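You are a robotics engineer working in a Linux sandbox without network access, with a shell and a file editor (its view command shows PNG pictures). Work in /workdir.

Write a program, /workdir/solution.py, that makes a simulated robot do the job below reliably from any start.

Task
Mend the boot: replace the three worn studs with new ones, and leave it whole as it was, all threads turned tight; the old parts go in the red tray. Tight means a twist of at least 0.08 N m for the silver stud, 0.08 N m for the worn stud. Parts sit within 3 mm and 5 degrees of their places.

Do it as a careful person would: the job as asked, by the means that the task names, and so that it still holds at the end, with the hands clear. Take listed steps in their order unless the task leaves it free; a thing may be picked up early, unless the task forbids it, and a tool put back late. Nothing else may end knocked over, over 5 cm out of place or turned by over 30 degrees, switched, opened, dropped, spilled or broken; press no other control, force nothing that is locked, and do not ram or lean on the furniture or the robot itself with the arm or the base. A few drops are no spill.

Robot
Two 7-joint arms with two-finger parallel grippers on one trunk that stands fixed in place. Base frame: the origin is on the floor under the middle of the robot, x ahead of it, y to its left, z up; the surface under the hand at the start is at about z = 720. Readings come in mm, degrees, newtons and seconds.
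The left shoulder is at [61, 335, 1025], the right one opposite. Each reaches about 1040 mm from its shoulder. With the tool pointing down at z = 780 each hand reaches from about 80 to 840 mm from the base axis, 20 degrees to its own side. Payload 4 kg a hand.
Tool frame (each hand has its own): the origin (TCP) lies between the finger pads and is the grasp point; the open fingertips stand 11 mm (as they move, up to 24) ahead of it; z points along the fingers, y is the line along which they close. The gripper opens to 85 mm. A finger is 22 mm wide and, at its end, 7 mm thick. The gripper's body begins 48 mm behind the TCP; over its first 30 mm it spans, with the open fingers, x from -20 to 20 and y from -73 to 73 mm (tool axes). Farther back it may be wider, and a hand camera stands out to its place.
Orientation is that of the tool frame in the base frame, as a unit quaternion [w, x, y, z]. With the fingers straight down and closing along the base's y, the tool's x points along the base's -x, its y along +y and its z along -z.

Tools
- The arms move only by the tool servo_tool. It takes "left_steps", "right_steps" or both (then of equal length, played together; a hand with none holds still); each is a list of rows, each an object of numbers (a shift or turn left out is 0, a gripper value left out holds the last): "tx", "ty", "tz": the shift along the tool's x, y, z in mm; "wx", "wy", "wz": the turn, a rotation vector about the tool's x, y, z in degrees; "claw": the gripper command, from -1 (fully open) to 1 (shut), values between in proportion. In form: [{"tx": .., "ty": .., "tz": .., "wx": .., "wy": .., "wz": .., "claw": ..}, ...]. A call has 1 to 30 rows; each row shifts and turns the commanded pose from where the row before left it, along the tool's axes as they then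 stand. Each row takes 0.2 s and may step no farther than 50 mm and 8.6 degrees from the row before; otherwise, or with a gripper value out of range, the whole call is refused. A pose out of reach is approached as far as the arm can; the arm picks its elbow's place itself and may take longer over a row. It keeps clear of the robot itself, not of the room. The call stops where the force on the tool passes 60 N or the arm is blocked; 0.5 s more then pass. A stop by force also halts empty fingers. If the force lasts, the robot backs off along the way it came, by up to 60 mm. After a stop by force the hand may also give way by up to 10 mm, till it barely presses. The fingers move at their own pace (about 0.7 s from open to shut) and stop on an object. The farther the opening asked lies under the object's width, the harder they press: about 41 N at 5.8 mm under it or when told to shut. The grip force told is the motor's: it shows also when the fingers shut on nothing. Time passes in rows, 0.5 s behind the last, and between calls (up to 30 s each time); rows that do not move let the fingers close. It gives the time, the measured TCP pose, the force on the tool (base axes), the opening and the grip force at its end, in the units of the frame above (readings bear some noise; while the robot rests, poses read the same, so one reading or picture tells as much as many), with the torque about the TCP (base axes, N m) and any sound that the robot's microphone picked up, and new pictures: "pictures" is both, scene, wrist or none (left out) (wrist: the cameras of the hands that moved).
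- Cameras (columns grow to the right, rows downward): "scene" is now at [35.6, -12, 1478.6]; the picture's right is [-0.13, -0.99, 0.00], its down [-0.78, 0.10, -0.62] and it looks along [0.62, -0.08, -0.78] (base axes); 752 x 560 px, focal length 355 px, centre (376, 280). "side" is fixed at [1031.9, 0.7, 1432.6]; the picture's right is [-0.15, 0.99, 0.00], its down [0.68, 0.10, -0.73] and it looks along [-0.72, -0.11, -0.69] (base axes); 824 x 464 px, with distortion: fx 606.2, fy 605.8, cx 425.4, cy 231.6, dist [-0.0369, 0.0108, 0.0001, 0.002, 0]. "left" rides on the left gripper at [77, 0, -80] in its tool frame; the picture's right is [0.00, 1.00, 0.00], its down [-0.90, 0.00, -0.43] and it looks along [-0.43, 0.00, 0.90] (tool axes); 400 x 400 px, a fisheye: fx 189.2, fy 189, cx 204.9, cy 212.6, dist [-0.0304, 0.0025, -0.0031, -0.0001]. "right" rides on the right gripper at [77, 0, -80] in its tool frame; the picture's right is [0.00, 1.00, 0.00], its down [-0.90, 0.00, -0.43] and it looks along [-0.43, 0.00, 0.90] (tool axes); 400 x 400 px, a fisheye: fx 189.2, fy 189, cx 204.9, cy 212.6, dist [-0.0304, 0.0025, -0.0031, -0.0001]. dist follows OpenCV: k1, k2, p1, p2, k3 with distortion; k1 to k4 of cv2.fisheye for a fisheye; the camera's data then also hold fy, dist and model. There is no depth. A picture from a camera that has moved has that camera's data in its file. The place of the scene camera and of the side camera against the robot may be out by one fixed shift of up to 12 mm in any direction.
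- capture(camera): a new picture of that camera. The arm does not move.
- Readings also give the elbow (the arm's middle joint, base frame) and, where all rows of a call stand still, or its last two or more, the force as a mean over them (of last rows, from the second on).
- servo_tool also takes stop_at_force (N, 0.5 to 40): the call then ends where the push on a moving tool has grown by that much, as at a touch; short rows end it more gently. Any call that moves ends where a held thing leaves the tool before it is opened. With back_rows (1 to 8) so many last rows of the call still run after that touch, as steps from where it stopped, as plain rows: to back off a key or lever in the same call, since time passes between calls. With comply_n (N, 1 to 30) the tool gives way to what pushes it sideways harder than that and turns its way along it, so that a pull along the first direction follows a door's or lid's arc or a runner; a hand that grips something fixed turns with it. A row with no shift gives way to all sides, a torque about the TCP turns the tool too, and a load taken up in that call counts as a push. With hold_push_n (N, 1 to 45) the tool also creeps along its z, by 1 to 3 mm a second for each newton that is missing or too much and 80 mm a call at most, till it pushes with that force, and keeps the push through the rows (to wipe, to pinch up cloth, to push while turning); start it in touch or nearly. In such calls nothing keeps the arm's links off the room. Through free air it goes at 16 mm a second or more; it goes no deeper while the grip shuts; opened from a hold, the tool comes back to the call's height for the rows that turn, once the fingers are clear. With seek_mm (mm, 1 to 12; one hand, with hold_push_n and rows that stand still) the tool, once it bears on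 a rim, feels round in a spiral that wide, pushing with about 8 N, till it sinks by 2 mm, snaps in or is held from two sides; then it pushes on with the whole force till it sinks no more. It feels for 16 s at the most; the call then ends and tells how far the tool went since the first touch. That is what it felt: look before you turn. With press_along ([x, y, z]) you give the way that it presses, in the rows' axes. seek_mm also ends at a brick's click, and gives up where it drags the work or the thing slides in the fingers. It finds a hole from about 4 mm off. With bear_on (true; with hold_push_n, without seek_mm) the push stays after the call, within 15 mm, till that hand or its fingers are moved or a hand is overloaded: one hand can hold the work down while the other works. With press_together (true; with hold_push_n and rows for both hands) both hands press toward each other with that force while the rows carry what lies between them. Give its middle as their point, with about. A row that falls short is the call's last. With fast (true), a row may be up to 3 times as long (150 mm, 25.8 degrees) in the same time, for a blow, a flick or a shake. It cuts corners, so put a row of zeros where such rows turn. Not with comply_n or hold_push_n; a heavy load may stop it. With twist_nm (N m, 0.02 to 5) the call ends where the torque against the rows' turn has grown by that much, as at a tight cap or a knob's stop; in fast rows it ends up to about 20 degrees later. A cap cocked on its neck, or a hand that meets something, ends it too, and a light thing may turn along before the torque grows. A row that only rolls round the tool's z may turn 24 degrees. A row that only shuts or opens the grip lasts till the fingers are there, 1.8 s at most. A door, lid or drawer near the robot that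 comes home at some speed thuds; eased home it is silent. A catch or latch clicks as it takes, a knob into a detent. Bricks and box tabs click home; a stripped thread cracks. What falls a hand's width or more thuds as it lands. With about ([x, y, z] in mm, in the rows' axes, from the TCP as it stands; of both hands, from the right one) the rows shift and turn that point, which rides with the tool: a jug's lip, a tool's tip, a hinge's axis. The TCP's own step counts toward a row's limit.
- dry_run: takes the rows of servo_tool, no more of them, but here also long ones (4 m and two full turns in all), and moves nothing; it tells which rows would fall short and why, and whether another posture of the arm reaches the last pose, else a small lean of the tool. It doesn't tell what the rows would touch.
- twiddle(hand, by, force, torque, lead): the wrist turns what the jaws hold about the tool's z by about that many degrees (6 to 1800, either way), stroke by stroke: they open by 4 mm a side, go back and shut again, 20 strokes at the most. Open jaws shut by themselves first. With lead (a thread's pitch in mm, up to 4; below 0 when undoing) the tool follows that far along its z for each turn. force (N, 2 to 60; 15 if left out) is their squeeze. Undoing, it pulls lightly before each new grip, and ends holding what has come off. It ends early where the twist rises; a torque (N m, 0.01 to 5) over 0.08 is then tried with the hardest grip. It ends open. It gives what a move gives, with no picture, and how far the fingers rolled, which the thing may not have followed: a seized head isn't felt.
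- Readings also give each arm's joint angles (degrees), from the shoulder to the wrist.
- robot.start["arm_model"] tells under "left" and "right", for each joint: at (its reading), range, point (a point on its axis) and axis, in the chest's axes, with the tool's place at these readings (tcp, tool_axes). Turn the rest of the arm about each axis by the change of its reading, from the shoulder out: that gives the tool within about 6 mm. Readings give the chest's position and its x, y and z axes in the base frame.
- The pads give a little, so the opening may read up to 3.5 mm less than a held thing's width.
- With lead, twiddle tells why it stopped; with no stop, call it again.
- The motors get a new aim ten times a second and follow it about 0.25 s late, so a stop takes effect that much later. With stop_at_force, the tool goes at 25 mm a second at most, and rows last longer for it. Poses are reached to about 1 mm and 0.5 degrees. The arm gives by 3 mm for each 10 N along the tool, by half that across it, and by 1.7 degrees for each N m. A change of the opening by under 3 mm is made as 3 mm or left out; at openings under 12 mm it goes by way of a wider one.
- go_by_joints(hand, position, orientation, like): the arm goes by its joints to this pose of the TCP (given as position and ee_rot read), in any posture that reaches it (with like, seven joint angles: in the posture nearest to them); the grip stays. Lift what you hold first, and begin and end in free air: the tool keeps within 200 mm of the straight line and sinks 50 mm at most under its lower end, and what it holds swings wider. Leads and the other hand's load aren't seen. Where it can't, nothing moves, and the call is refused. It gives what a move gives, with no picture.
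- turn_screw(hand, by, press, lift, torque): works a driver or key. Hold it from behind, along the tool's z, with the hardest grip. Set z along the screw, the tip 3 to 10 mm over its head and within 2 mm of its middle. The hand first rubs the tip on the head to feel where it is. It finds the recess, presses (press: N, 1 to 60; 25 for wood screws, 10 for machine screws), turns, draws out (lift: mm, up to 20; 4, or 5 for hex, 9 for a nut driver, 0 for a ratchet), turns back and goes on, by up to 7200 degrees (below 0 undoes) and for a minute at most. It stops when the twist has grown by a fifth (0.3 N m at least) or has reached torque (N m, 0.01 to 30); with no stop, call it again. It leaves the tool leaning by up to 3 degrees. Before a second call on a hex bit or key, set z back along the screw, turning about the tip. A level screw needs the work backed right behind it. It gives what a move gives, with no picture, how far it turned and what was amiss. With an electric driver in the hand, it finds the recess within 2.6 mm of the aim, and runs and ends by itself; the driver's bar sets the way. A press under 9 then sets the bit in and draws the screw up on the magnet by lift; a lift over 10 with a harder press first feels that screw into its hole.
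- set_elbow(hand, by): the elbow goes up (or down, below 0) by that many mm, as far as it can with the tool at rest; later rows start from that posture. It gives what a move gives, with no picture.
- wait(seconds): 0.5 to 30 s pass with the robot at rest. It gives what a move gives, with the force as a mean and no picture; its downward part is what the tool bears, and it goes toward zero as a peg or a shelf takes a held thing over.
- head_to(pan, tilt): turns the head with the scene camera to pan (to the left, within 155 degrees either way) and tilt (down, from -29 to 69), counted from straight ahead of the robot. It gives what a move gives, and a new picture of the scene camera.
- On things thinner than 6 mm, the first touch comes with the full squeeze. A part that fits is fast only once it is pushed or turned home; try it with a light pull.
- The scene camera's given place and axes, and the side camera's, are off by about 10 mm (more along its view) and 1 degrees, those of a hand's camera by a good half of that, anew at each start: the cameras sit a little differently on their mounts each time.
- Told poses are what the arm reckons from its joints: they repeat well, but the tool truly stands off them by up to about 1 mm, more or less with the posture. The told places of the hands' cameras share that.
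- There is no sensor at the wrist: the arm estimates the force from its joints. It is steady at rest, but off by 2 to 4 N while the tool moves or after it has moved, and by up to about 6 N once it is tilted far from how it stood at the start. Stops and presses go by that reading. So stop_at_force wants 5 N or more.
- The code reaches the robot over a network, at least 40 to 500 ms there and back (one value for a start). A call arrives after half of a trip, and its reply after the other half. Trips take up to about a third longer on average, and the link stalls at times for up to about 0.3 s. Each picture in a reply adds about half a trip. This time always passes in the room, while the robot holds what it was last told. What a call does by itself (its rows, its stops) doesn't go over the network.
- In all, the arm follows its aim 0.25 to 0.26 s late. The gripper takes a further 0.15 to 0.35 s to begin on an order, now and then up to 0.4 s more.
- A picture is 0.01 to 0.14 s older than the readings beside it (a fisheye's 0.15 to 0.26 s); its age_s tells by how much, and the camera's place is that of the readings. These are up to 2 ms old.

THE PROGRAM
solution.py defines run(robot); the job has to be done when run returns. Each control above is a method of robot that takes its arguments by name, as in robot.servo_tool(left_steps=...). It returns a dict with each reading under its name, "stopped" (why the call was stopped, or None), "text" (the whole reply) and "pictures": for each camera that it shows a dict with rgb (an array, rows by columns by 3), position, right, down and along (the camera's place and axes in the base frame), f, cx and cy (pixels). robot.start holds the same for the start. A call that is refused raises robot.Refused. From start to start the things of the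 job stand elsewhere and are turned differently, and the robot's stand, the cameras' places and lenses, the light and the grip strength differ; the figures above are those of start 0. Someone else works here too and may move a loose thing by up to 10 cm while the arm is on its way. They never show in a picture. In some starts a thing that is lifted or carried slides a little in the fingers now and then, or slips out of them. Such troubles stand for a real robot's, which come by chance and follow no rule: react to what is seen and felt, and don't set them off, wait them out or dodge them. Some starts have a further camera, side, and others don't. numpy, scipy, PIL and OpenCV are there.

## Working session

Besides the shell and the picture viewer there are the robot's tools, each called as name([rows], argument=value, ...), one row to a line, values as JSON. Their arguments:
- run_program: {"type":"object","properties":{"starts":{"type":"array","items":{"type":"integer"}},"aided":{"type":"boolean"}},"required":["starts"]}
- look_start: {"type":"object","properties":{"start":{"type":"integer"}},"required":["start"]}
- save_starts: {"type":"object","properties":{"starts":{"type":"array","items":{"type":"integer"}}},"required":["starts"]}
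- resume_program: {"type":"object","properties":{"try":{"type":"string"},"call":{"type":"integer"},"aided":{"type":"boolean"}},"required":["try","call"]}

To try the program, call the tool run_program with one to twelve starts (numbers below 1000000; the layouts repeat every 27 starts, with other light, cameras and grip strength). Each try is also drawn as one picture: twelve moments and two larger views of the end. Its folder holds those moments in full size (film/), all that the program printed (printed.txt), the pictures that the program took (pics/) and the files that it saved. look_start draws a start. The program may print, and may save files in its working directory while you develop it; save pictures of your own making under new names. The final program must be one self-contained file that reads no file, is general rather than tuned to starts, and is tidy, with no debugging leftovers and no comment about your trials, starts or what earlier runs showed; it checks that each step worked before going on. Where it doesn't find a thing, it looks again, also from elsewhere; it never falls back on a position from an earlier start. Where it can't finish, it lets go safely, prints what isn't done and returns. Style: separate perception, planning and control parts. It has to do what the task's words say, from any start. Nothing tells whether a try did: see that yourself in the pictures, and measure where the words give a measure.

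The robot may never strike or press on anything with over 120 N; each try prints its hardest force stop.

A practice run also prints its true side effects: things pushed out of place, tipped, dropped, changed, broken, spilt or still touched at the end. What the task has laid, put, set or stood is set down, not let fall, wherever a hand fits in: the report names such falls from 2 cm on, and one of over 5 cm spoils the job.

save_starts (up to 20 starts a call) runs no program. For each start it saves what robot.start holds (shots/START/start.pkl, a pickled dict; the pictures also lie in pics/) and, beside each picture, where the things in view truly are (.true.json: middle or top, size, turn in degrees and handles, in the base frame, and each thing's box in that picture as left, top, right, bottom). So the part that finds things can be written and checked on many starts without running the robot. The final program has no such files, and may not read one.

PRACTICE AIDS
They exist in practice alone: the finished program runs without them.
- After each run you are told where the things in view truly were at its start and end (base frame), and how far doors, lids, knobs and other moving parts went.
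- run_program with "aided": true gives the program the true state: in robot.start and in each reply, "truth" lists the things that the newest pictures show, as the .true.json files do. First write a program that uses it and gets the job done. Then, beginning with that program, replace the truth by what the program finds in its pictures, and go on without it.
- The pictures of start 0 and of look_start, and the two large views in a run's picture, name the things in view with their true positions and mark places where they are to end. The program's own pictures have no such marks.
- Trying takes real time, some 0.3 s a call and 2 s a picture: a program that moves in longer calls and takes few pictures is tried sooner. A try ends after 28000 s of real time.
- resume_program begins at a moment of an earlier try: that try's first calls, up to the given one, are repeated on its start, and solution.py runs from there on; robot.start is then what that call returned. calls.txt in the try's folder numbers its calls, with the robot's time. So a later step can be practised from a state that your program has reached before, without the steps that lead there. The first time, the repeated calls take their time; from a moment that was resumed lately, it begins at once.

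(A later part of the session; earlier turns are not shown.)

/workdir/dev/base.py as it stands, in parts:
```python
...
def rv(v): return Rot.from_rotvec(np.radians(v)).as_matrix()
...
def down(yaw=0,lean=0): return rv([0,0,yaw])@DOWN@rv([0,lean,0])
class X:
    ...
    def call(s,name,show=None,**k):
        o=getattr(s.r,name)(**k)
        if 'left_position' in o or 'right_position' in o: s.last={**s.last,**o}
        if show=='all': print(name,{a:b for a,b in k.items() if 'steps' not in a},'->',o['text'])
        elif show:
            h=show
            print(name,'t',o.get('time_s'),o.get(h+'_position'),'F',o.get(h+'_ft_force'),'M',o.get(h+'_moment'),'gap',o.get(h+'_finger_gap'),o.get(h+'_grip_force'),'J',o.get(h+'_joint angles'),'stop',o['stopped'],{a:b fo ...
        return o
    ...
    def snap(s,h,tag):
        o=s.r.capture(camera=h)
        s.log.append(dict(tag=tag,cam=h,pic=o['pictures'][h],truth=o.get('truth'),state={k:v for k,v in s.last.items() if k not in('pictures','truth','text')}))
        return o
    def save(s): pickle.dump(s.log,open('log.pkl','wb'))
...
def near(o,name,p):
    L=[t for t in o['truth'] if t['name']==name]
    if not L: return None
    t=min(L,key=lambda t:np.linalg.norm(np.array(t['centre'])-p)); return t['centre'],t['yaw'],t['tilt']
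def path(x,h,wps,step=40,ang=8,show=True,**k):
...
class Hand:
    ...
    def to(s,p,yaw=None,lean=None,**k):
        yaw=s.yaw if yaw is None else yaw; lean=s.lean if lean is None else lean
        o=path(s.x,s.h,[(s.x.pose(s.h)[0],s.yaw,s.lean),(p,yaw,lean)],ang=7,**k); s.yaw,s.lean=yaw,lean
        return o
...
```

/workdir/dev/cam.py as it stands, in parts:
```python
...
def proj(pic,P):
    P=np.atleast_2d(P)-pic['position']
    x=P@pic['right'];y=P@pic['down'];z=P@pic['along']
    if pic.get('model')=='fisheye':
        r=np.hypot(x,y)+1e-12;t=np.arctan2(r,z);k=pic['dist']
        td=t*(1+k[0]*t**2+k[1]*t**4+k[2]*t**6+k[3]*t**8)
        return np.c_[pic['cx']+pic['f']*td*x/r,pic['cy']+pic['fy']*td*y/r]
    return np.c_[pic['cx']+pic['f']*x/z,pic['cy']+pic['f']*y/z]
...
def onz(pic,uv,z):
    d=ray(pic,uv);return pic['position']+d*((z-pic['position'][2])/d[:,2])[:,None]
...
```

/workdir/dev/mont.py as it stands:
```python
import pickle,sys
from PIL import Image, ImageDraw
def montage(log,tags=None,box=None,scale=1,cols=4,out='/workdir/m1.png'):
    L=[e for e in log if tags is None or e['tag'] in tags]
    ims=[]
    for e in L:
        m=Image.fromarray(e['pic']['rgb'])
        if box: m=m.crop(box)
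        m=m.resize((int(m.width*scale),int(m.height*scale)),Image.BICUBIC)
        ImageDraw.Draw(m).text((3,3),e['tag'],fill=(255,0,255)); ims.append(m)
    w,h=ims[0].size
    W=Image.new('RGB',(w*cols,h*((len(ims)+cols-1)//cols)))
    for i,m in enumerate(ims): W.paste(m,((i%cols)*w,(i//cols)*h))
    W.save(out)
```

```bash
cd /workdir; cat runs/010_start0/printed.txt | cut -c1-230 | head -48
```

```text
rest 1.1 [641.9, -107.2, 892.2] F [-0.3, 0.5, 1.8] [-0.33, 0.46, 1.8] Mz -0.06 gap 16.8 J7 134.2  []
small 0.9 [641.9, -107.2, 892.1] F [-0.3, 0.5, 1.8]  Mz -0.06 gap 16.8 J7 134.2  []
small 1.0 [640.5, -107.0, 892.1] F [-1.4, 0.4, 1.6]  Mz 0.0 gap 16.8 J7 134.0  []
small 0.9 [640.6, -107.0, 892.1] F [-1.4, 0.4, 1.5]  Mz -0.01 gap 16.8 J7 134.0  []
small 0.9 [640.6, -107.0, 892.1] F [-1.4, 0.5, 1.5]  Mz 0.0 gap 16.8 J7 134.0  []
small 1.0 [640.6, -107.0, 892.1] F [-1.4, 0.4, 1.6]  Mz 0.0 gap 16.8 J7 134.0  []
small 0.9 [639.8, -107.0, 892.2] F [-1.3, 0.2, 2.9]  Mz 0.07 gap 16.8 J7 133.9  []
rest 1.1 [639.9, -107.0, 892.1] F [-1.4, 0.3, 2.8] [-1.33, 0.24, 2.87] Mz 0.07 gap 16.8 J7 133.9  []
roll 6.1 [639.5, -107.5, 891.3] F [0.2, 0.6, 1.6]  Mz 0.05 gap 16.8 J7 -113.6  []
rest 1.1 [639.4, -107.5, 891.5] F [0.3, 0.5, 1.6] [0.28, 0.52, 1.64] Mz 0.05 gap 16.8 J7 -113.6  []
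roll 5.2 [639.8, -108.2, 891.2] F [-1.7, 0.2, 0.4]  Mz -0.06 gap 16.8 J7 123.8  []
rest 1.1 [639.8, -108.2, 891.6] F [-1.8, 0.3, 0.6] [-1.87, 0.32, 0.6] Mz -0.04 gap 16.8 J7 123.8  []
=== offset 3
touch 2.4 [641.1, -103.2, 881.9] F [-2.2, -1.8, 6.5]  Mz -0.1 gap 16.8 J7 124.3  []
([641.0, -103.0, 863.0], -160.0, 1)
turn 5.7 [641.0, -103.9, 882.2] F [-0.6, 0.3, 5.4]  Mz -0.12 gap 16.8 J7 -39.2  []
([642.0, -104.0, 863.0], 20.0, 2)
pull 2.5 [640.9, -104.1, 885.3] F [0.0, -0.2, 1.0] [0.02, -0.22, 1.07] Mz -0.06 gap 16.8 J7 -39.1  []
([642.0, -104.0, 866.0], 20.0, 1)
rest 1.6 [640.9, -104.1, 885.4] F [0.1, -0.2, 1.0] [0.04, -0.22, 0.99] Mz -0.06 gap 16.8 J7 -39.1  []
back 1.2 [640.9, -104.0, 881.9] F [0.1, 0.0, 4.0]  Mz -0.04 gap 16.8 J7 -39.2  []
unturn 3.9 [641.2, -106.9, 882.6] F [-2.7, -5.0, -0.5]  Mz -0.24 gap 19.1 J7 134.6  []
lift 1.5 [641.6, -103.5, 892.4] F [0.1, -0.3, 1.2]  Mz -0.16 gap 19.1 J7 135.0  []
([642.0, -103.0, 872.0], 116.0, 0)
=== offset 2
touch 1.6 [641.9, -107.9, 882.9] F [1.1, -2.8, 2.2]  Mz -0.01 gap 19.1 J7 119.8 stopped in row 4 (right hand): the force on the tool changed []
([642.0, -108.0, 863.0], 102.0, 0)
turn 5.8 [640.6, -107.7, 882.4] F [-3.5, -4.1, 4.3]  Mz -0.03 gap 19.1 J7 -45.8  []
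([642.0, -108.0, 862.0], -79.0, 0)
pull 2.3 [640.7, -107.6, 882.5] F [-2.4, -3.6, -1.8] [-2.36, -3.27, -2.15] Mz -0.03 gap 19.1 J7 -45.7  []
([642.0, -108.0, 862.0], -80.0, 0)
rest 1.6 [640.7, -107.7, 882.5] F [-2.3, -3.5, -2.1] [-2.34, -3.35, -2.1] Mz -0.03 gap 18.8 J7 -45.7  []
back 1.1 [640.7, -107.6, 882.5] F [-3.5, -3.9, 1.7]  Mz -0.02 gap 18.8 J7 -45.6  []
unturn 4.1 [640.8, -104.0, 884.3] F [-0.4, -0.8, 2.0]  Mz -0.1 gap 18.8 J7 134.1  []
lift 1.5 [641.6, -105.3, 893.3] F [-0.5, 0.4, 0.1]  Mz -0.04 gap 18.8 J7 134.5  []
([642.0, -105.0, 873.0], 113.0, 0)
=== offset 1.3
touch 2.3 [641.1, -105.7, 883.2] F [-0.7, -0.7, 2.3]  Mz -0.02 gap 18.8 J7 120.3 stopped in row 8 (right hand): the force on the tool changed []
([641.0, -105.0, 863.0], 98.0, 0)
turn 5.7 [641.9, -105.3, 882.9] F [0.7, -0.4, 7.8]  Mz -0.12 gap 18.8 J7 -45.5  []
([643.0, -105.0, 863.0], -82.0, 1)
pull 2.3 [641.1, -105.6, 886.8] F [-0.4, 0.4, 3.2] [-0.32, -0.94, 0.56] Mz 0.0 gap 18.8 J7 -45.4  []
([642.0, -106.0, 867.0], -83.0, 0)
rest 1.7 [641.1, -105.7, 886.8] F [-0.4, 0.4, 3.1] [-0.38, 0.43, 3.1] Mz 0.0 gap 18.8 J7 -45.4  []
back 1.2 [641.0, -107.7, 882.8] F [-3.8, -4.0, 4.5]  Mz -0.24 gap 18.8 J7 -45.5  []
unturn 4.0 [643.0, -107.6, 884.0] F [1.9, -2.8, -2.4]  Mz -0.09 gap 16.8 J7 134.1  []
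lift 1.5 [641.4, -104.8, 892.8] F [0.1, -0.5, 1.4]  Mz -0.11 gap 16.8 J7 134.2  []
([641.0, -105.0, 872.0], -85.0, 0)
```

```bash
cd /workdir; sed -n 52,60p runs/006_start0/calls.txt | tr '\n' ';'; cat dev/base.py > solution.py; cat >> solution.py <<'E'
def run(robot):
    x=X(robot); h='right'; Z=np.array([0,0,1.])
    o=x.call('wait',seconds=0.5); print(o['right_elbow'])
    H=Hand(x,h,-90,-29)
    S='silver stud'; K=np.array([540,-165,741.])
    def tr(tag,p=K,S=S): return near(x.snap(h,tag),S,p+Z*5)
    def sv(tag,rows,**k):
        t=x.last['time_s'];o=x.call('servo_tool',right_steps=rows,**k)
        print(tag,round(o['time_s']-t,1),o['right_position'],'F',o['right_ft_force'],'gap',o['right_finger_gap'],(o['stopped'] or '')[:160],[(a,b) for a,b in o.items() if not a.startswith(('left','right','chest','head','time_s','text','pictures','truth','stopped'))],tr('a'))
    R=down(-90,-29); d=R.T@-Z
    def row(v): t=R.T@np.array(v,float); return dict(tx=t[0],ty=t[1],tz=t[2])
    try:
        P=np.array([539.6,-150.8,774.8])
        for off in ([0,0],[1,0],[-1,0],[0,1],[0,-1],[2,0],[0,2],[0,-2],[-2,0]):
            print('=== offset',off)
            H.to(P+[*off,0],show=False); H.to(P+[*off,0],show=False)
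            sv('touch',[row([0,0,-1])]*10,stop_at_force=6)
            if abs(sum(off))==2: sv('seek',[{}]*3,hold_push_n=6,seek_mm=4,press_along=list(d))
            sv('up',[row([0,0,3])]*3)
    finally: x.save()
E
python3 -c "
import sys;sys.path.insert(0,'dev')
from mont import *
from cam import *
s=pickle.load(open('shots/0/start.pkl','rb'))
print('wall',onz(s['pictures']['scene'],[[690,455],[600,340],[520,215]],0).round())
print('cabinet',onz(s['pictures']['side'],[[172,222],[275,245]],0).round())
print('plate',onz(s['pictures']['side'],[[257,160],[755,210]],742).round())
L=pickle.load(open('runs/003_start0/log.pkl','rb'))
def corr(p,c):
    from base import rv
    A=np.array([p['right'],p['down'],p['along']]).T
    B=A@rv(c[3:6]);q=dict(p);q['position']=p['position']+A@c[:3];q['right'],q['down'],q['along']=B.T;return q
def ortho(p,z,x0,x1,y0,y1,s):
    xs=np.arange(x0,x1,1/s);ys=np.arange(y0,y1,1/s)
    Y,X=np.meshgrid(ys,xs)
    uv=proj(p,np.c_[X.ravel(),Y.ravel(),np.full(X.size,z)]).reshape(*X.shape,2).astype('f4')
    m=cv2.remap(p['rgb'],uv[...,0],uv[...,1],cv2.INTER_CUBIC)
    for i in range(0,m.shape[0],20*s): m[i,::4]=(255,0,255)
    for i in range(0,m.shape[1],20*s): m[::4,i]=(255,0,255)
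    return m
c=np.array([-5.96,6.68,1.28,.16,.25,.5])
D={e['tag']:corr(e['pic'],c) for e in L}
a=ortho(D['a'],852,605.5,725.5,-175,145,4);b=ortho(D['a-120'],852,605.5,725.5,-175,145,4)
L=pickle.load(open('runs/006_start0/log.pkl','rb'))
D={e['tag']:corr(e['pic'],c) for e in L}
L=pickle.load(open('runs/004_start0/log.pkl','rb'))
D={e['tag']:corr(e['pic'],c) for e in L}
p=D['s0']
Y,Zz=np.meshgrid(np.arange(-175,145,.25),np.arange(880,720,-.25))
uv=proj(p,np.c_[np.full(Y.size,635),Y.ravel(),Zz.ravel()]).reshape(*Y.shape,2).astype('f4')
Image.fromarray(np.vstack([a,b])).save('m1.png')
"
```

```text
52 80.0 s capture;53 83.4 s servo_tool;54 83.6 s capture;55 85.3 s servo_tool;56 86.2 s servo_tool;57 86.5 s capture;58 89.5 s servo_tool;59 90.7 s wait;60 90.9 s capture;wall [[  197. -1244.     0.]
 [  707. -1159.     0.]
 [ 1596. -1120.     0.]]
cabinet [[ -380. -1111.     0.]
 [ -324.  -717.     0.]]
plate [[ 163. -454.  742.]
 [ 171.  444.  742.]]
```

View /workdir/m1.png

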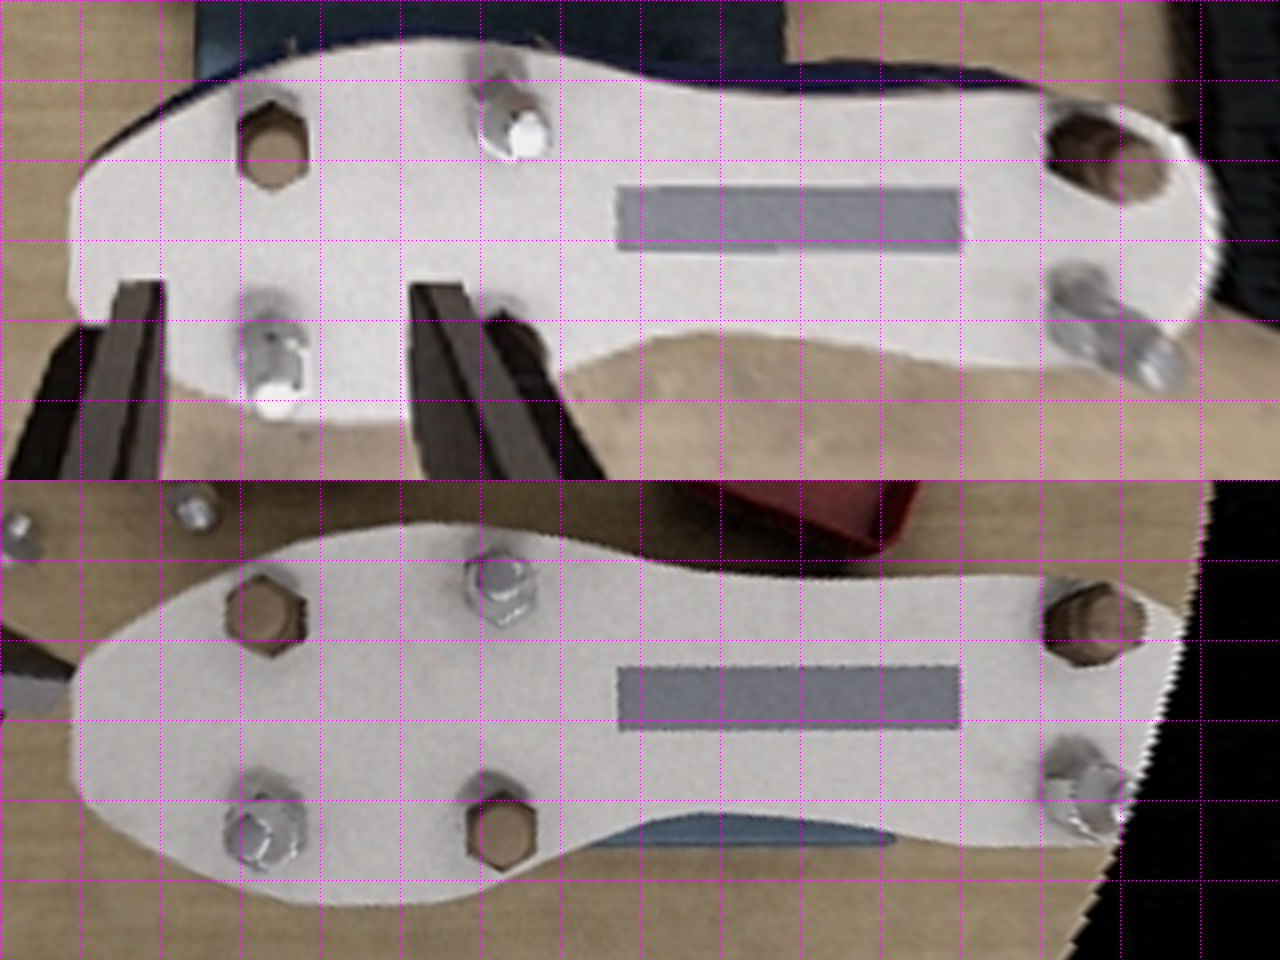

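resume_program(try="006_start0", call=57, aided=true)

```text
start 0: the program ran to its end; ended at 201 s after 63 calls; force stops 0; side effects: stud is still touched; picture: runs/011_start0/film.png
truly, at the start (base frame, mm): silver stud middle [590.0, -254.0, 737.0], turned 157.0 degrees; silver stud middle [686.0, 93.0, 858.0], turned -90.0 degrees; silver stud middle [634.0, -50.0, 858.0], turned -90.0 degrees; silver stud middle [575.0, -180.0, 737.0], turned 28.0 degrees; silver stud middle [482.0, -22.0, 737.0], turned 119.0 degrees; silver stud middle [693.0, -107.0, 858.0], turned -90.0 degrees; worn stud middle [644.0, 93.0, 856.0], turned -90.0 degrees; worn stud middle [693.0, -50.0, 856.0], turned -90.0 degrees; worn stud middle [641.0, -107.0, 856.0], turned -90.0 degrees; stud tray top [528.0, 79.0, 733.0], turned -21.0 degrees; red tray middle [528.0, 79.0, 740.0], turned -21.0 degrees; blue football boot middle [665.0, -15.0, 790.0], turned -90.0 degrees; stud changing board middle [615.0, -15.0, 730.0], turned -90.0 degrees; new rubber outsole middle [620.0, 320.0, 731.0], turned -180.0 degrees
truly, at the end (base frame, mm): silver stud middle [590.0, -254.0, 737.0], turned 157.0 degrees; silver stud middle [686.0, 93.0, 858.0], turned -90.0 degrees; silver stud middle [634.0, -50.0, 858.0], turned -90.0 degrees; silver stud middle [575.0, -180.0, 737.0], turned 28.0 degrees; silver stud middle [539.0, -163.0, 758.0], turned 87.0 degrees; silver stud middle [693.0, -107.0, 858.0], turned -90.0 degrees; worn stud middle [644.0, 93.0, 856.0], turned -90.0 degrees; worn stud middle [693.0, -50.0, 856.0], turned -90.0 degrees; worn stud middle [641.0, -107.0, 856.0], turned -90.0 degrees; stud tray top [528.0, 79.0, 733.0],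 turned -21.0 degrees; stud changing board middle [615.0, -15.0, 730.0], turned -90.0 degrees; blue football boot middle [665.0, -15.0, 790.0], turned -90.0 degrees; red tray middle [528.0, 79.0, 740.0], turned -21.0 degrees; lasted black shoe middle [515.0, 590.0, 786.0], turned -90.0 degrees
6 [541.8, -150.2, 771.1] F [0.5, -0.1, 5.0] gap 19.1 stopped in row 9 (right hand): the force on the tool changed by as much as was asked; the commanded pose now lies on the row's line, as far along as the tool go [] ([542.0, -164.0, 752.0], 90.0, 1)
seek 10.6 [539.1, -150.3, 767.8] F [0.4, -2.4, 3.9] gap 19.1 stopped in row 3 (right hand): it sank and bears again, or is held from two sides; the commanded pose is now the measured one [('the right tool went since the first touch', [-2.6, -0.2, -3.5])] ([540.0, -164.0, 749.0], 90.0, 2)
up 1.6 [538.7, -150.1, 776.7] F [0.2, -1.9, 2.8] gap 19.1  [] ([539.0, -164.0, 758.0], 90.0, 2)
=== offset [0, 2]
touch 2.3 [540.0, -148.8, 771.1] F [2.2, -1.7, 5.5] gap 19.1 stopped in row 8 (right hand): the force on the tool changed by as much as was asked; the commanded pose now lies on the row's line, as far along as the tool go [] ([540.0, -162.0, 752.0], 89.0, 1)
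seek 17.7 [539.4, -151.3, 767.9] F [-1.9, -4.4, 10.8] gap 19.1  [('the right tool went since the first touch', [-0.7, -2.3, -3.5])] ([540.0, -165.0, 749.0], 89.0, 1)
up 1.7 [539.6, -150.3, 773.7] F [0.6, -1.6, 2.8] gap 19.1  [] ([540.0, -164.0, 754.0], 89.0, 1)
=== offset [0, -2]
touch 2.6 [539.9, -153.2, 771.1] F [1.4, 0.6, 5.1] gap 19.1 stopped in row 9 (right hand): the force on the tool changed by as much as was asked; the commanded pose now lies on the row's line, as far along as the tool go [] ([541.0, -167.0, 752.0], 90.0, 1)
seek 11.4 [538.6, -149.4, 768.0] F [1.7, -0.5, 3.6] gap 19.1 stopped in row 3 (right hand): it sank and bears again, or is held from two sides; the commanded pose is now the measured one [('the right tool went since the first touch', [-1.4, 3.6, -3.0])] ([539.0, -163.0, 749.0], 89.0, 14)
up 1.7 [537.9, -149.2, 777.3] F [1.7, -1.7, 4.0] gap 19.1  [] ([539.0, -163.0, 758.0], 89.0, 14)
=== offset [-2, 0]
touch 2.5 [538.0, -151.5, 770.6] F [1.9, 0.1, 5.0] gap 19.1 stopped in row 9 (right hand): the force on the tool changed by as much as was asked; the commanded pose now lies on the row's line, as far along as the tool go [] ([538.0, -165.0, 752.0], 89.0, 14)
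seek 13.7 [539.1, -148.5, 768.3] F [0.9, 0.8, 3.7] gap 19.1 stopped in row 3 (right hand): it sank and bears again, or is held from two sides; the commanded pose is now the measured one [('the right tool went since the first touch', [1.2, 2.9, -2.2])] ([539.0, -163.0, 750.0], 87.0, 20)
up 1.7 [538.8, -149.1, 777.0] F [0.3, -0.6, 3.2] gap 19.1  [] ([539.0, -163.0, 758.0], 87.0, 20)
```

```bash
cd /workdir; cat runs/011_start0/printed.txt | sed 's/the force on the tool changed by as much as was asked; the commanded pose now lies on the row.s line, as far along as the tool got//' | cut -c1-290 | head -48
```

```text
[410.0, -219.0, 1229.9]
=== offset [0, 0]
touch 3.0 [539.8, -150.9, 767.7] F [2.1, -1.8, 5.0] gap 19.1 stopped in row 10 (right hand): the force on the tool changed by as much as was asked; the commanded pose now lies on the row's line, as far along as the tool g [] ([540.0, -164.0, 748.0], 89.0, 1)
up 1.7 [540.1, -150.6, 776.7] F [1.2, 0.9, 3.0] gap 19.1  [] ([540.0, -164.0, 757.0], 89.0, 1)
=== offset [1, 0]
touch 3.0 [540.5, -151.4, 767.7] F [0.2, -1.1, 4.4] gap 19.1 stopped in row 10 (right hand): the force on the tool changed by as much as was asked; the commanded pose now lies on the row's line, as far along as the tool g [] ([541.0, -165.0, 748.0], 89.0, 1)
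up 1.7 [539.9, -151.2, 776.9] F [1.9, -1.6, 1.7] gap 19.1  [] ([541.0, -165.0, 758.0], 89.0, 1)
=== offset [-1, 0]
touch 2.9 [538.7, -151.3, 767.5] F [1.6, -0.8, 5.9] gap 19.1 stopped in row 10 (right hand): the force on the tool changed by as much as was asked; the commanded pose now lies on the row's line, as far along as the tool g [] ([539.0, -165.0, 748.0], 90.0, 1)
up 1.7 [538.3, -150.9, 776.8] F [0.1, -1.0, 4.4] gap 19.1  [] ([539.0, -164.0, 757.0], 90.0, 1)
=== offset [0, 1]
touch 1.9 [539.8, -149.7, 771.1] F [1.4, -1.9, 5.2] gap 19.1 stopped in row 6 (right hand): the force on the tool changed by as much as was asked; the commanded pose now lies on the row's line, as far along as the tool go [] ([540.0, -163.0, 752.0], 89.0, 1)
up 1.7 [540.2, -149.7, 780.4] F [1.9, -0.5, 2.1] gap 19.1  [] ([540.0, -163.0, 761.0], 89.0, 1)
=== offset [0, -1]
touch 3.0 [539.9, -152.1, 767.6] F [1.6, -0.8, 5.3] gap 19.1 stopped in row 10 (right hand): the force on the tool changed by as much as was asked; the commanded pose now lies on the row's line, as far along as the tool g [] ([540.0, -165.0, 748.0], 90.0, 1)
up 1.7 [539.8, -152.0, 777.0] F [1.1, -0.4, 4.7] gap 19.1  [] ([540.0, -166.0, 757.0], 90.0, 1)
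=== offset [2, 0]
touch 2.6 [541.8, -150.2, 771.1] F [0.5, -0.1, 5.0] gap 19.1 stopped in row 9 (right hand): the force on the tool changed by as much as was asked; the commanded pose now lies on the row's line, as far along as the tool go [] ([542.0, -164.0, 752.0], 90.0, 1)
seek 10.6 [539.1, -150.3, 767.8] F [0.4, -2.4, 3.9] gap 19.1 stopped in row 3 (right hand): it sank and bears again, or is held from two sides; the commanded pose is now the measured one [('the right tool went since the first touch', [-2.6, -0.2, -3.5])] ([540.0, -164.0, 749.0], 90.0, 2)
up 1.6 [538.7, -150.1, 776.7] F [0.2, -1.9, 2.8] gap 19.1  [] ([539.0, -164.0, 758.0], 90.0, 2)
=== offset [0, 2]
touch 2.3 [540.0, -148.8, 771.1] F [2.2, -1.7, 5.5] gap 19.1 stopped in row 8 (right hand): the force on the tool changed by as much as was asked; the commanded pose now lies on the row's line, as far along as the tool go [] ([540.0, -162.0, 752.0], 89.0, 1)
seek 17.7 [539.4, -151.3, 767.9] F [-1.9, -4.4, 10.8] gap 19.1  [('the right tool went since the first touch', [-0.7, -2.3, -3.5])] ([540.0, -165.0, 749.0], 89.0, 1)
up 1.7 [539.6, -150.3, 773.7] F [0.6, -1.6, 2.8] gap 19.1  [] ([540.0, -164.0, 754.0], 89.0, 1)
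=== offset [0, -2]
touch 2.6 [539.9, -153.2, 771.1] F [1.4, 0.6, 5.1] gap 19.1 stopped in row 9 (right hand): the force on the tool changed by as much as was asked; the commanded pose now lies on the row's line, as far along as the tool go [] ([541.0, -167.0, 752.0], 90.0, 1)
seek 11.4 [538.6, -149.4, 768.0] F [1.7, -0.5, 3.6] gap 19.1 stopped in row 3 (right hand): it sank and bears again, or is held from two sides; the commanded pose is now the measured one [('the right tool went since the first touch', [-1.4, 3.6, -3.0])] ([539.0, -163.0, 749.0], 89.0, 14)
up 1.7 [537.9, -149.2, 777.3] F [1.7, -1.7, 4.0] gap 19.1  [] ([539.0, -163.0, 758.0], 89.0, 14)
=== offset [-2, 0]
touch 2.5 [538.0, -151.5, 770.6] F [1.9, 0.1, 5.0] gap 19.1 stopped in row 9 (right hand): the force on the tool changed by as much as was asked; the commanded pose now lies on the row's line, as far along as the tool go [] ([538.0, -165.0, 752.0], 89.0, 14)
seek 13.7 [539.1, -148.5, 768.3] F [0.9, 0.8, 3.7] gap 19.1 stopped in row 3 (right hand): it sank and bears again, or is held from two sides; the commanded pose is now the measured one [('the right tool went since the first touch', [1.2, 2.9, -2.2])] ([539.0, -163.0, 750.0], 87.0, 20)
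up 1.7 [538.8, -149.1, 777.0] F [0.3, -0.6, 3.2] gap 19.1  [] ([539.0, -163.0, 758.0], 87.0, 20)
```

```bash
cd /workdir; cat >> dev/cam.py <<'E'
from base import rv
def corr(p,c):
    A=np.array([p['right'],p['down'],p['along']]).T
    B=A@rv(c[3:6]);q=dict(p);q['position']=p['position']+A@c[:3];q['right'],q['down'],q['along']=B.T;return q
def ortho(p,z,x0,x1,y0,y1,s,grid=20):
    xs=np.arange(x0,x1,1/s);ys=np.arange(y0,y1,1/s)
    Y,X=np.meshgrid(ys,xs)
    uv=proj(p,np.c_[X.ravel(),Y.ravel(),np.full(X.size,z)]).reshape(*X.shape,2).astype('f4')
    m=cv2.remap(p['rgb'],uv[...,0],uv[...,1],cv2.INTER_CUBIC)
    if grid:
        for i in range(0,m.shape[0],int(grid*s)): m[i,::4]=(255,0,255)
        for i in range(0,m.shape[1],int(grid*s)): m[::4,i]=(255,0,255)
    return m
E
python3 -c "
import sys;sys.path.insert(0,'dev')
from mont import *
from cam import *
c=np.array([-5.96,6.68,1.28,.16,.25,.5])
L=pickle.load(open('runs/005_start0/log.pkl','rb'))
D={e['tag']:corr(e['pic'],c) for e in L}
a=ortho(D['c2'],737,565.5,725.5,-175,145,2.5)
p=D['c2']
Y,Zz=np.meshgrid(np.arange(-175,145,.4),np.arange(880,720,-.4))
uv=proj(p,np.c_[np.full(Y.size,650),Y.ravel(),Zz.ravel()]).reshape(*Y.shape,2).astype('f4')
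b=cv2.remap(p['rgb'],uv[...,0],uv[...,1],cv2.INTER_CUBIC);b[::50,::4]=255;b[::4,::50]=255
L=pickle.load(open('runs/008_start0/log.pkl','rb'))
D={e['tag']:corr(e['pic'],c) for e in L}
t=ortho(D['t1'],751,448,608,-1,159,2.5); u=ortho(D['t1'],737,565.5,725.5,-15,145,2.5)
W=np.vstack([np.hstack([a,t]),np.hstack([b,u])])
Image.fromarray((255*(W/255)**.7).astype('u1')).save('m1.png')
"
```

```text
(no output)
```

View /workdir/m1.png

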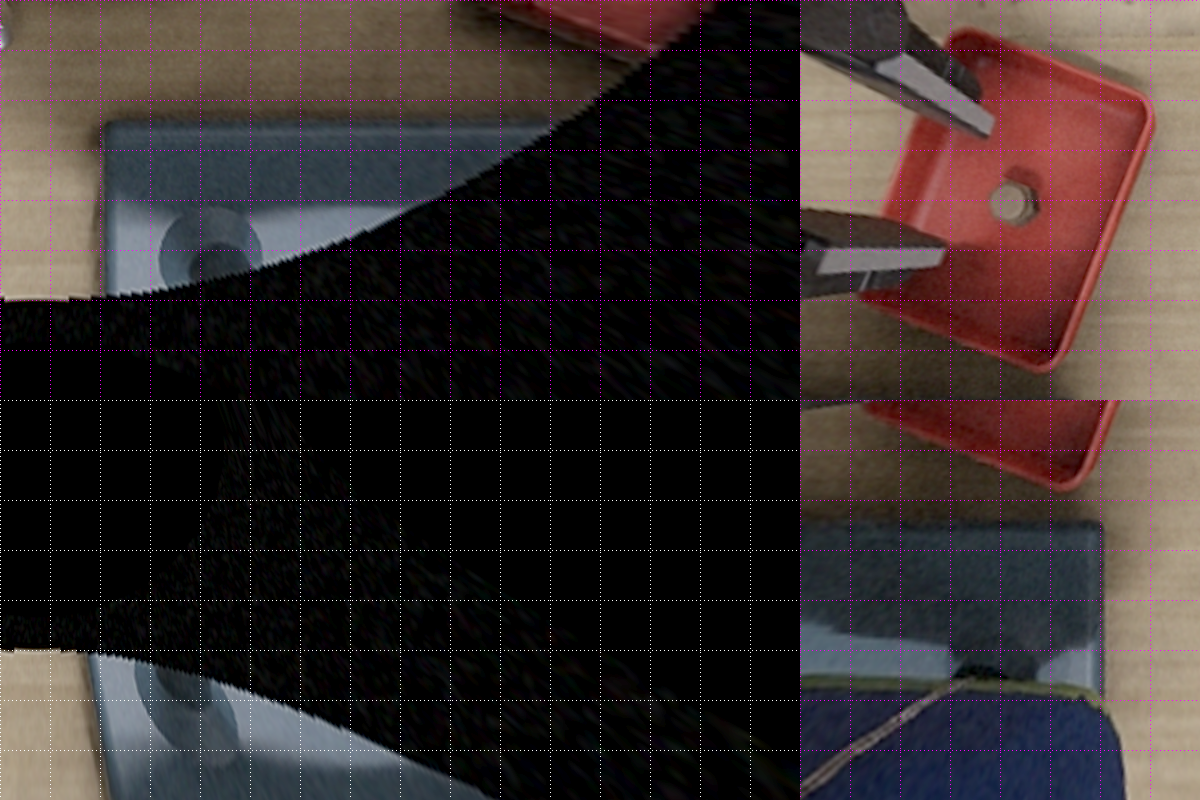

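```bash
cd /workdir; ls; ls dev runs; cat dev/base.py; cat dev/cam.py; cat dev/cal0.py
```

```text
dev
m1.png
m2.png
pics
runs
shots
solution.py
start0
summ.py
dev:
base.py
cal0.py
cam.py
mont.py

runs:
003_start0
004_start0
005_start0
006_start0
007_start0
008_start0
009_start0
010_start0
011_start0
import numpy as np, pickle, math
from scipy.spatial.transform import Rotation as Rot
def q2R(q): return Rot.from_quat([q[1],q[2],q[3],q[0]]).as_matrix()
def R2q(R):
    q=Rot.from_matrix(R).as_quat(); return [float(q[3]),float(q[0]),float(q[1]),float(q[2])]
def rv(v): return Rot.from_rotvec(np.radians(v)).as_matrix()
DOWN=np.diag([-1.,1,-1])
def down(yaw=0,lean=0): return rv([0,0,yaw])@DOWN@rv([0,lean,0])
class X:
    def __init__(s,robot):
        s.r=robot; s.last=robot.start; s.log=[]
    def pose(s,h): return np.array(s.last[h+'_position']),q2R(s.last[h+'_ee_rot'])
    def call(s,name,show=None,**k):
        o=getattr(s.r,name)(**k)
        if 'left_position' in o or 'right_position' in o: s.last={**s.last,**o}
        if show=='all': print(name,{a:b for a,b in k.items() if 'steps' not in a},'->',o['text'])
        elif show:
            h=show
            print(name,'t',o.get('time_s'),o.get(h+'_position'),'F',o.get(h+'_ft_force'),'M',o.get(h+'_moment'),'gap',o.get(h+'_finger_gap'),o.get(h+'_grip_force'),'J',o.get(h+'_joint angles'),'stop',o['stopped'],{a:b for a,b in o.items() if not a.startswith(('left','right','chest','head','time_s','text','pictures','truth','stopped','arm_model'))})
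        return o
    def rows(s,h,p,R,step=45,ang=8):
        p0,R0=s.pose(h); p=np.array(p,float)
        w=Rot.from_matrix(R0.T@R).as_rotvec(degrees=True)
        n=max(1,math.ceil(np.linalg.norm(p-p0)/step),math.ceil(np.linalg.norm(w)/ang))
        out=[]
        for i in range(n):
            t=(R0@rv(w*i/n)).T@(p-p0)/n
            out.append(dict(tx=float(t[0]),ty=float(t[1]),tz=float(t[2]),wx=float(w[0]/n),wy=float(w[1]/n),wz=float(w[2]/n)))
        return out
    def go(s,h,p,R,claw=None,step=45,show=True,**k):
        rows=s.rows(h,p,R,step)
        if claw is not None: rows[0]['claw']=claw
        for i in range(0,len(rows),30):
            o=s.call('servo_tool',show=h if show is True else show,**{h+'_steps':rows[i:i+30]},**k)
        return o
    def grip(s,h,claw,**k): return s.call('servo_tool',show=h,**{h+'_steps':[{'claw':claw}]},**k)
    def snap(s,h,tag):
        o=s.r.capture(camera=h)
        s.log.append(dict(tag=tag,cam=h,pic=o['pictures'][h],truth=o.get('truth'),state={k:v for k,v in s.last.items() if k not in('pictures','truth','text')}))
        return o
    def save(s): pickle.dump(s.log,open('log.pkl','wb'))
def claw(gap): return 1-2*gap/85
def near(o,name,p):
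    L=[t for t in o['truth'] if t['name']==name]
    if not L: return None
    t=min(L,key=lambda t:np.linalg.norm(np.array(t['centre'])-p)); return t['centre'],t['yaw'],t['tilt']
def path(x,h,wps,step=40,ang=8,show=True,**k):
    # wps: list of (point, yaw, lean); the first is where the tool is
    poses=[]
    for (p0,y0,l0),(p1,y1,l1) in zip(wps,wps[1:]):
        p0=np.array(p0,float);p1=np.array(p1,float)
        n=max(1,math.ceil(np.linalg.norm(p1-p0)/step),math.ceil(math.hypot(y1-y0,l1-l0)/ang))
        poses+=[(p0+(p1-p0)*i/n,down(y0+(y1-y0)*i/n,l0+(l1-l0)*i/n)) for i in range(1,n+1)]
    for i in range(0,len(poses),30):
        p,R=x.pose(h); rows=[]
        for q,Q in poses[i:i+30]:
            t=R.T@(q-p);w=Rot.from_matrix(R.T@Q).as_rotvec(degrees=True)
            m=math.ceil(np.linalg.norm(w)/8.5) or 1
            rows.append(dict(tx=float(t[0]),ty=float(t[1]),tz=float(t[2]),wx=float(w[0]),wy=float(w[1]),wz=float(w[2])));p,R=q,Q
        o=x.call('servo_tool',show=h if show else None,**{h+'_steps':rows},**k)
    return o
class Hand:
    def __init__(s,x,h,yaw=0,lean=0): s.x,s.h,s.yaw,s.lean=x,h,yaw,lean
    def to(s,p,yaw=None,lean=None,**k):
        yaw=s.yaw if yaw is None else yaw; lean=s.lean if lean is None else lean
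        o=path(s.x,s.h,[(s.x.pose(s.h)[0],s.yaw,s.lean),(p,yaw,lean)],ang=7,**k); s.yaw,s.lean=yaw,lean
        return o
    def by(s,d,**k): return s.to(s.x.pose(s.h)[0]+d,**k)
def sync(H):
    p,R=H.x.pose(H.h); y=np.degrees(np.arctan2(-R[0,1],R[1,1])); j=H.x.last[H.h+'_joint angles'][6]
    H.yaw=y+360*round((j-140-y)/360); H.lean=0
import numpy as np
def proj(pic,P):
    P=np.atleast_2d(P)-pic['position']
    x=P@pic['right'];y=P@pic['down'];z=P@pic['along']
    if pic.get('model')=='fisheye':
        r=np.hypot(x,y)+1e-12;t=np.arctan2(r,z);k=pic['dist']
        td=t*(1+k[0]*t**2+k[1]*t**4+k[2]*t**6+k[3]*t**8)
        return np.c_[pic['cx']+pic['f']*td*x/r,pic['cy']+pic['fy']*td*y/r]
    return np.c_[pic['cx']+pic['f']*x/z,pic['cy']+pic['f']*y/z]
def ray(pic,uv):
    uv=np.atleast_2d(uv).astype(float)
    a=(uv[:,0]-pic['cx'])/pic['f'];b=(uv[:,1]-pic['cy'])/pic.get('fy',pic['f'])
    if pic.get('model')=='fisheye':
        td=np.hypot(a,b)+1e-12;t=td.copy();k=pic['dist']
        for _ in range(10): t=td/(1+k[0]*t**2+k[1]*t**4+k[2]*t**6+k[3]*t**8)
        d=np.c_[np.sin(t)*a/td,np.sin(t)*b/td,np.cos(t)]
    else:
        d=np.c_[a,b,np.ones(len(a))];d/=np.linalg.norm(d,axis=1)[:,None]
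    return d@np.array([pic['right'],pic['down'],pic['along']])
def onz(pic,uv,z):
    d=ray(pic,uv);return pic['position']+d*((z-pic['position'][2])/d[:,2])[:,None]
import cv2
def virt(pic,P,size=40,s=10,up=(0,0,1)):
    """view toward P, scale s px/mm at P's distance"""
    P=np.array(P,float);d=P-pic['position'];d/=np.linalg.norm(d)
    r=np.cross(d,up);r/=np.linalg.norm(r);dn=np.cross(d,r)
    g=(np.arange(int(size*s))-size*s/2)/s
    A,B=np.meshgrid(g,g)
    uv=proj(pic,P+A.reshape(-1,1)*r+B.reshape(-1,1)*dn).reshape(*A.shape,2).astype('f4')
    return cv2.remap(pic['rgb'],uv[...,0],uv[...,1],cv2.INTER_CUBIC)
from base import rv
def corr(p,c):
    A=np.array([p['right'],p['down'],p['along']]).T
    B=A@rv(c[3:6]);q=dict(p);q['position']=p['position']+A@c[:3];q['right'],q['down'],q['along']=B.T;return q
def ortho(p,z,x0,x1,y0,y1,s,grid=20):
    xs=np.arange(x0,x1,1/s);ys=np.arange(y0,y1,1/s)
    Y,X=np.meshgrid(ys,xs)
    uv=proj(p,np.c_[X.ravel(),Y.ravel(),np.full(X.size,z)]).reshape(*X.shape,2).astype('f4')
    m=cv2.remap(p['rgb'],uv[...,0],uv[...,1],cv2.INTER_CUBIC)
    if grid:
        for i in range(0,m.shape[0],int(grid*s)): m[i,::4]=(255,0,255)
        for i in range(0,m.shape[1],int(grid*s)): m[::4,i]=(255,0,255)
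    return m
import sys;sys.path.insert(0,'dev')
from mont import *
from cam import *
from base import *
from scipy.optimize import least_squares
L=pickle.load(open('runs/005_start0/log.pkl','rb'))
G=np.array([[a,b,0] for a in (-25,25) for b in (-50,0,50)],float)
obs=[]
for e in L:
    if e['tag'][0]!='c': continue
    p=e['pic'];g=p['rgb'][...,0].astype('f4')
    bg=cv2.medianBlur(p['rgb'][...,0],21).astype('f4')
    d=cv2.GaussianBlur(1-g/(bg+1),(0,0),1)
    P,R=np.array(e['state']['right_position']),q2R(e['state']['right_ee_rot'])
    print(e['tag'],R.T@(p['position']-P),R.T@p['along'],R.T@p['right'])
    for i,uv in enumerate(proj(p,G+[515,-165,741])):
        u,v=uv.round().astype(int)
        if not(30<u<370 and 30<v<370): continue
        w=d[v-20:v+21,u-20:u+21]*(bg[v-20:v+21,u-20:u+21]>90)
        j=np.unravel_index(w.argmax(),w.shape)
        if w.max()<.5: continue
        n,lab=cv2.connectedComponents((w>.25).astype('u1'));m=lab==lab[j]
        if m.sum()>120: continue
        ww=w*m;yy,xx=np.mgrid[-20:21,-20:21]
        obs.append((e,i,np.array([u+(ww*xx).sum()/ww.sum(),v+(ww*yy).sum()/ww.sum()]),(w[m]>w.max()/2).sum()))
def corr(p,c):
    A=np.array([p['right'],p['down'],p['along']]).T
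    B=A@rv(c[3:6]);q=dict(p);q['position']=p['position']+A@c[:3];q['right'],q['down'],q['along']=B.T;return q
def res(c):
    W=G@rv([0,0,c[9]]).T+c[6:9]
    return np.concatenate([proj(corr(e['pic'],c),W[i])[0]-uv for e,i,uv,a in obs])
r=least_squares(res,[0,0,0,0,0,0,515,-165,741,0],loss='soft_l1')
print(r.x.round(2),len(obs));print(r.fun.round(1).reshape(-1,2).tolist())
print(np.sqrt(np.diag(np.linalg.inv(r.jac.T@r.jac))).round(2))
print([round(2*np.sqrt(a/np.pi)*np.linalg.norm(e['pic']['position']-G[i]-r.x[6:9])/189,1) for e,i,uv,a in obs])
D={e['tag']:e['pic'] for e in L}
Image.fromarray(np.hstack([np.clip(255*(virt(D['g%d'%i],[450,-90,980],300,2.5)/255.)**.5,0,255).astype('u1') for i in range(2)])).save('m1.png')
```

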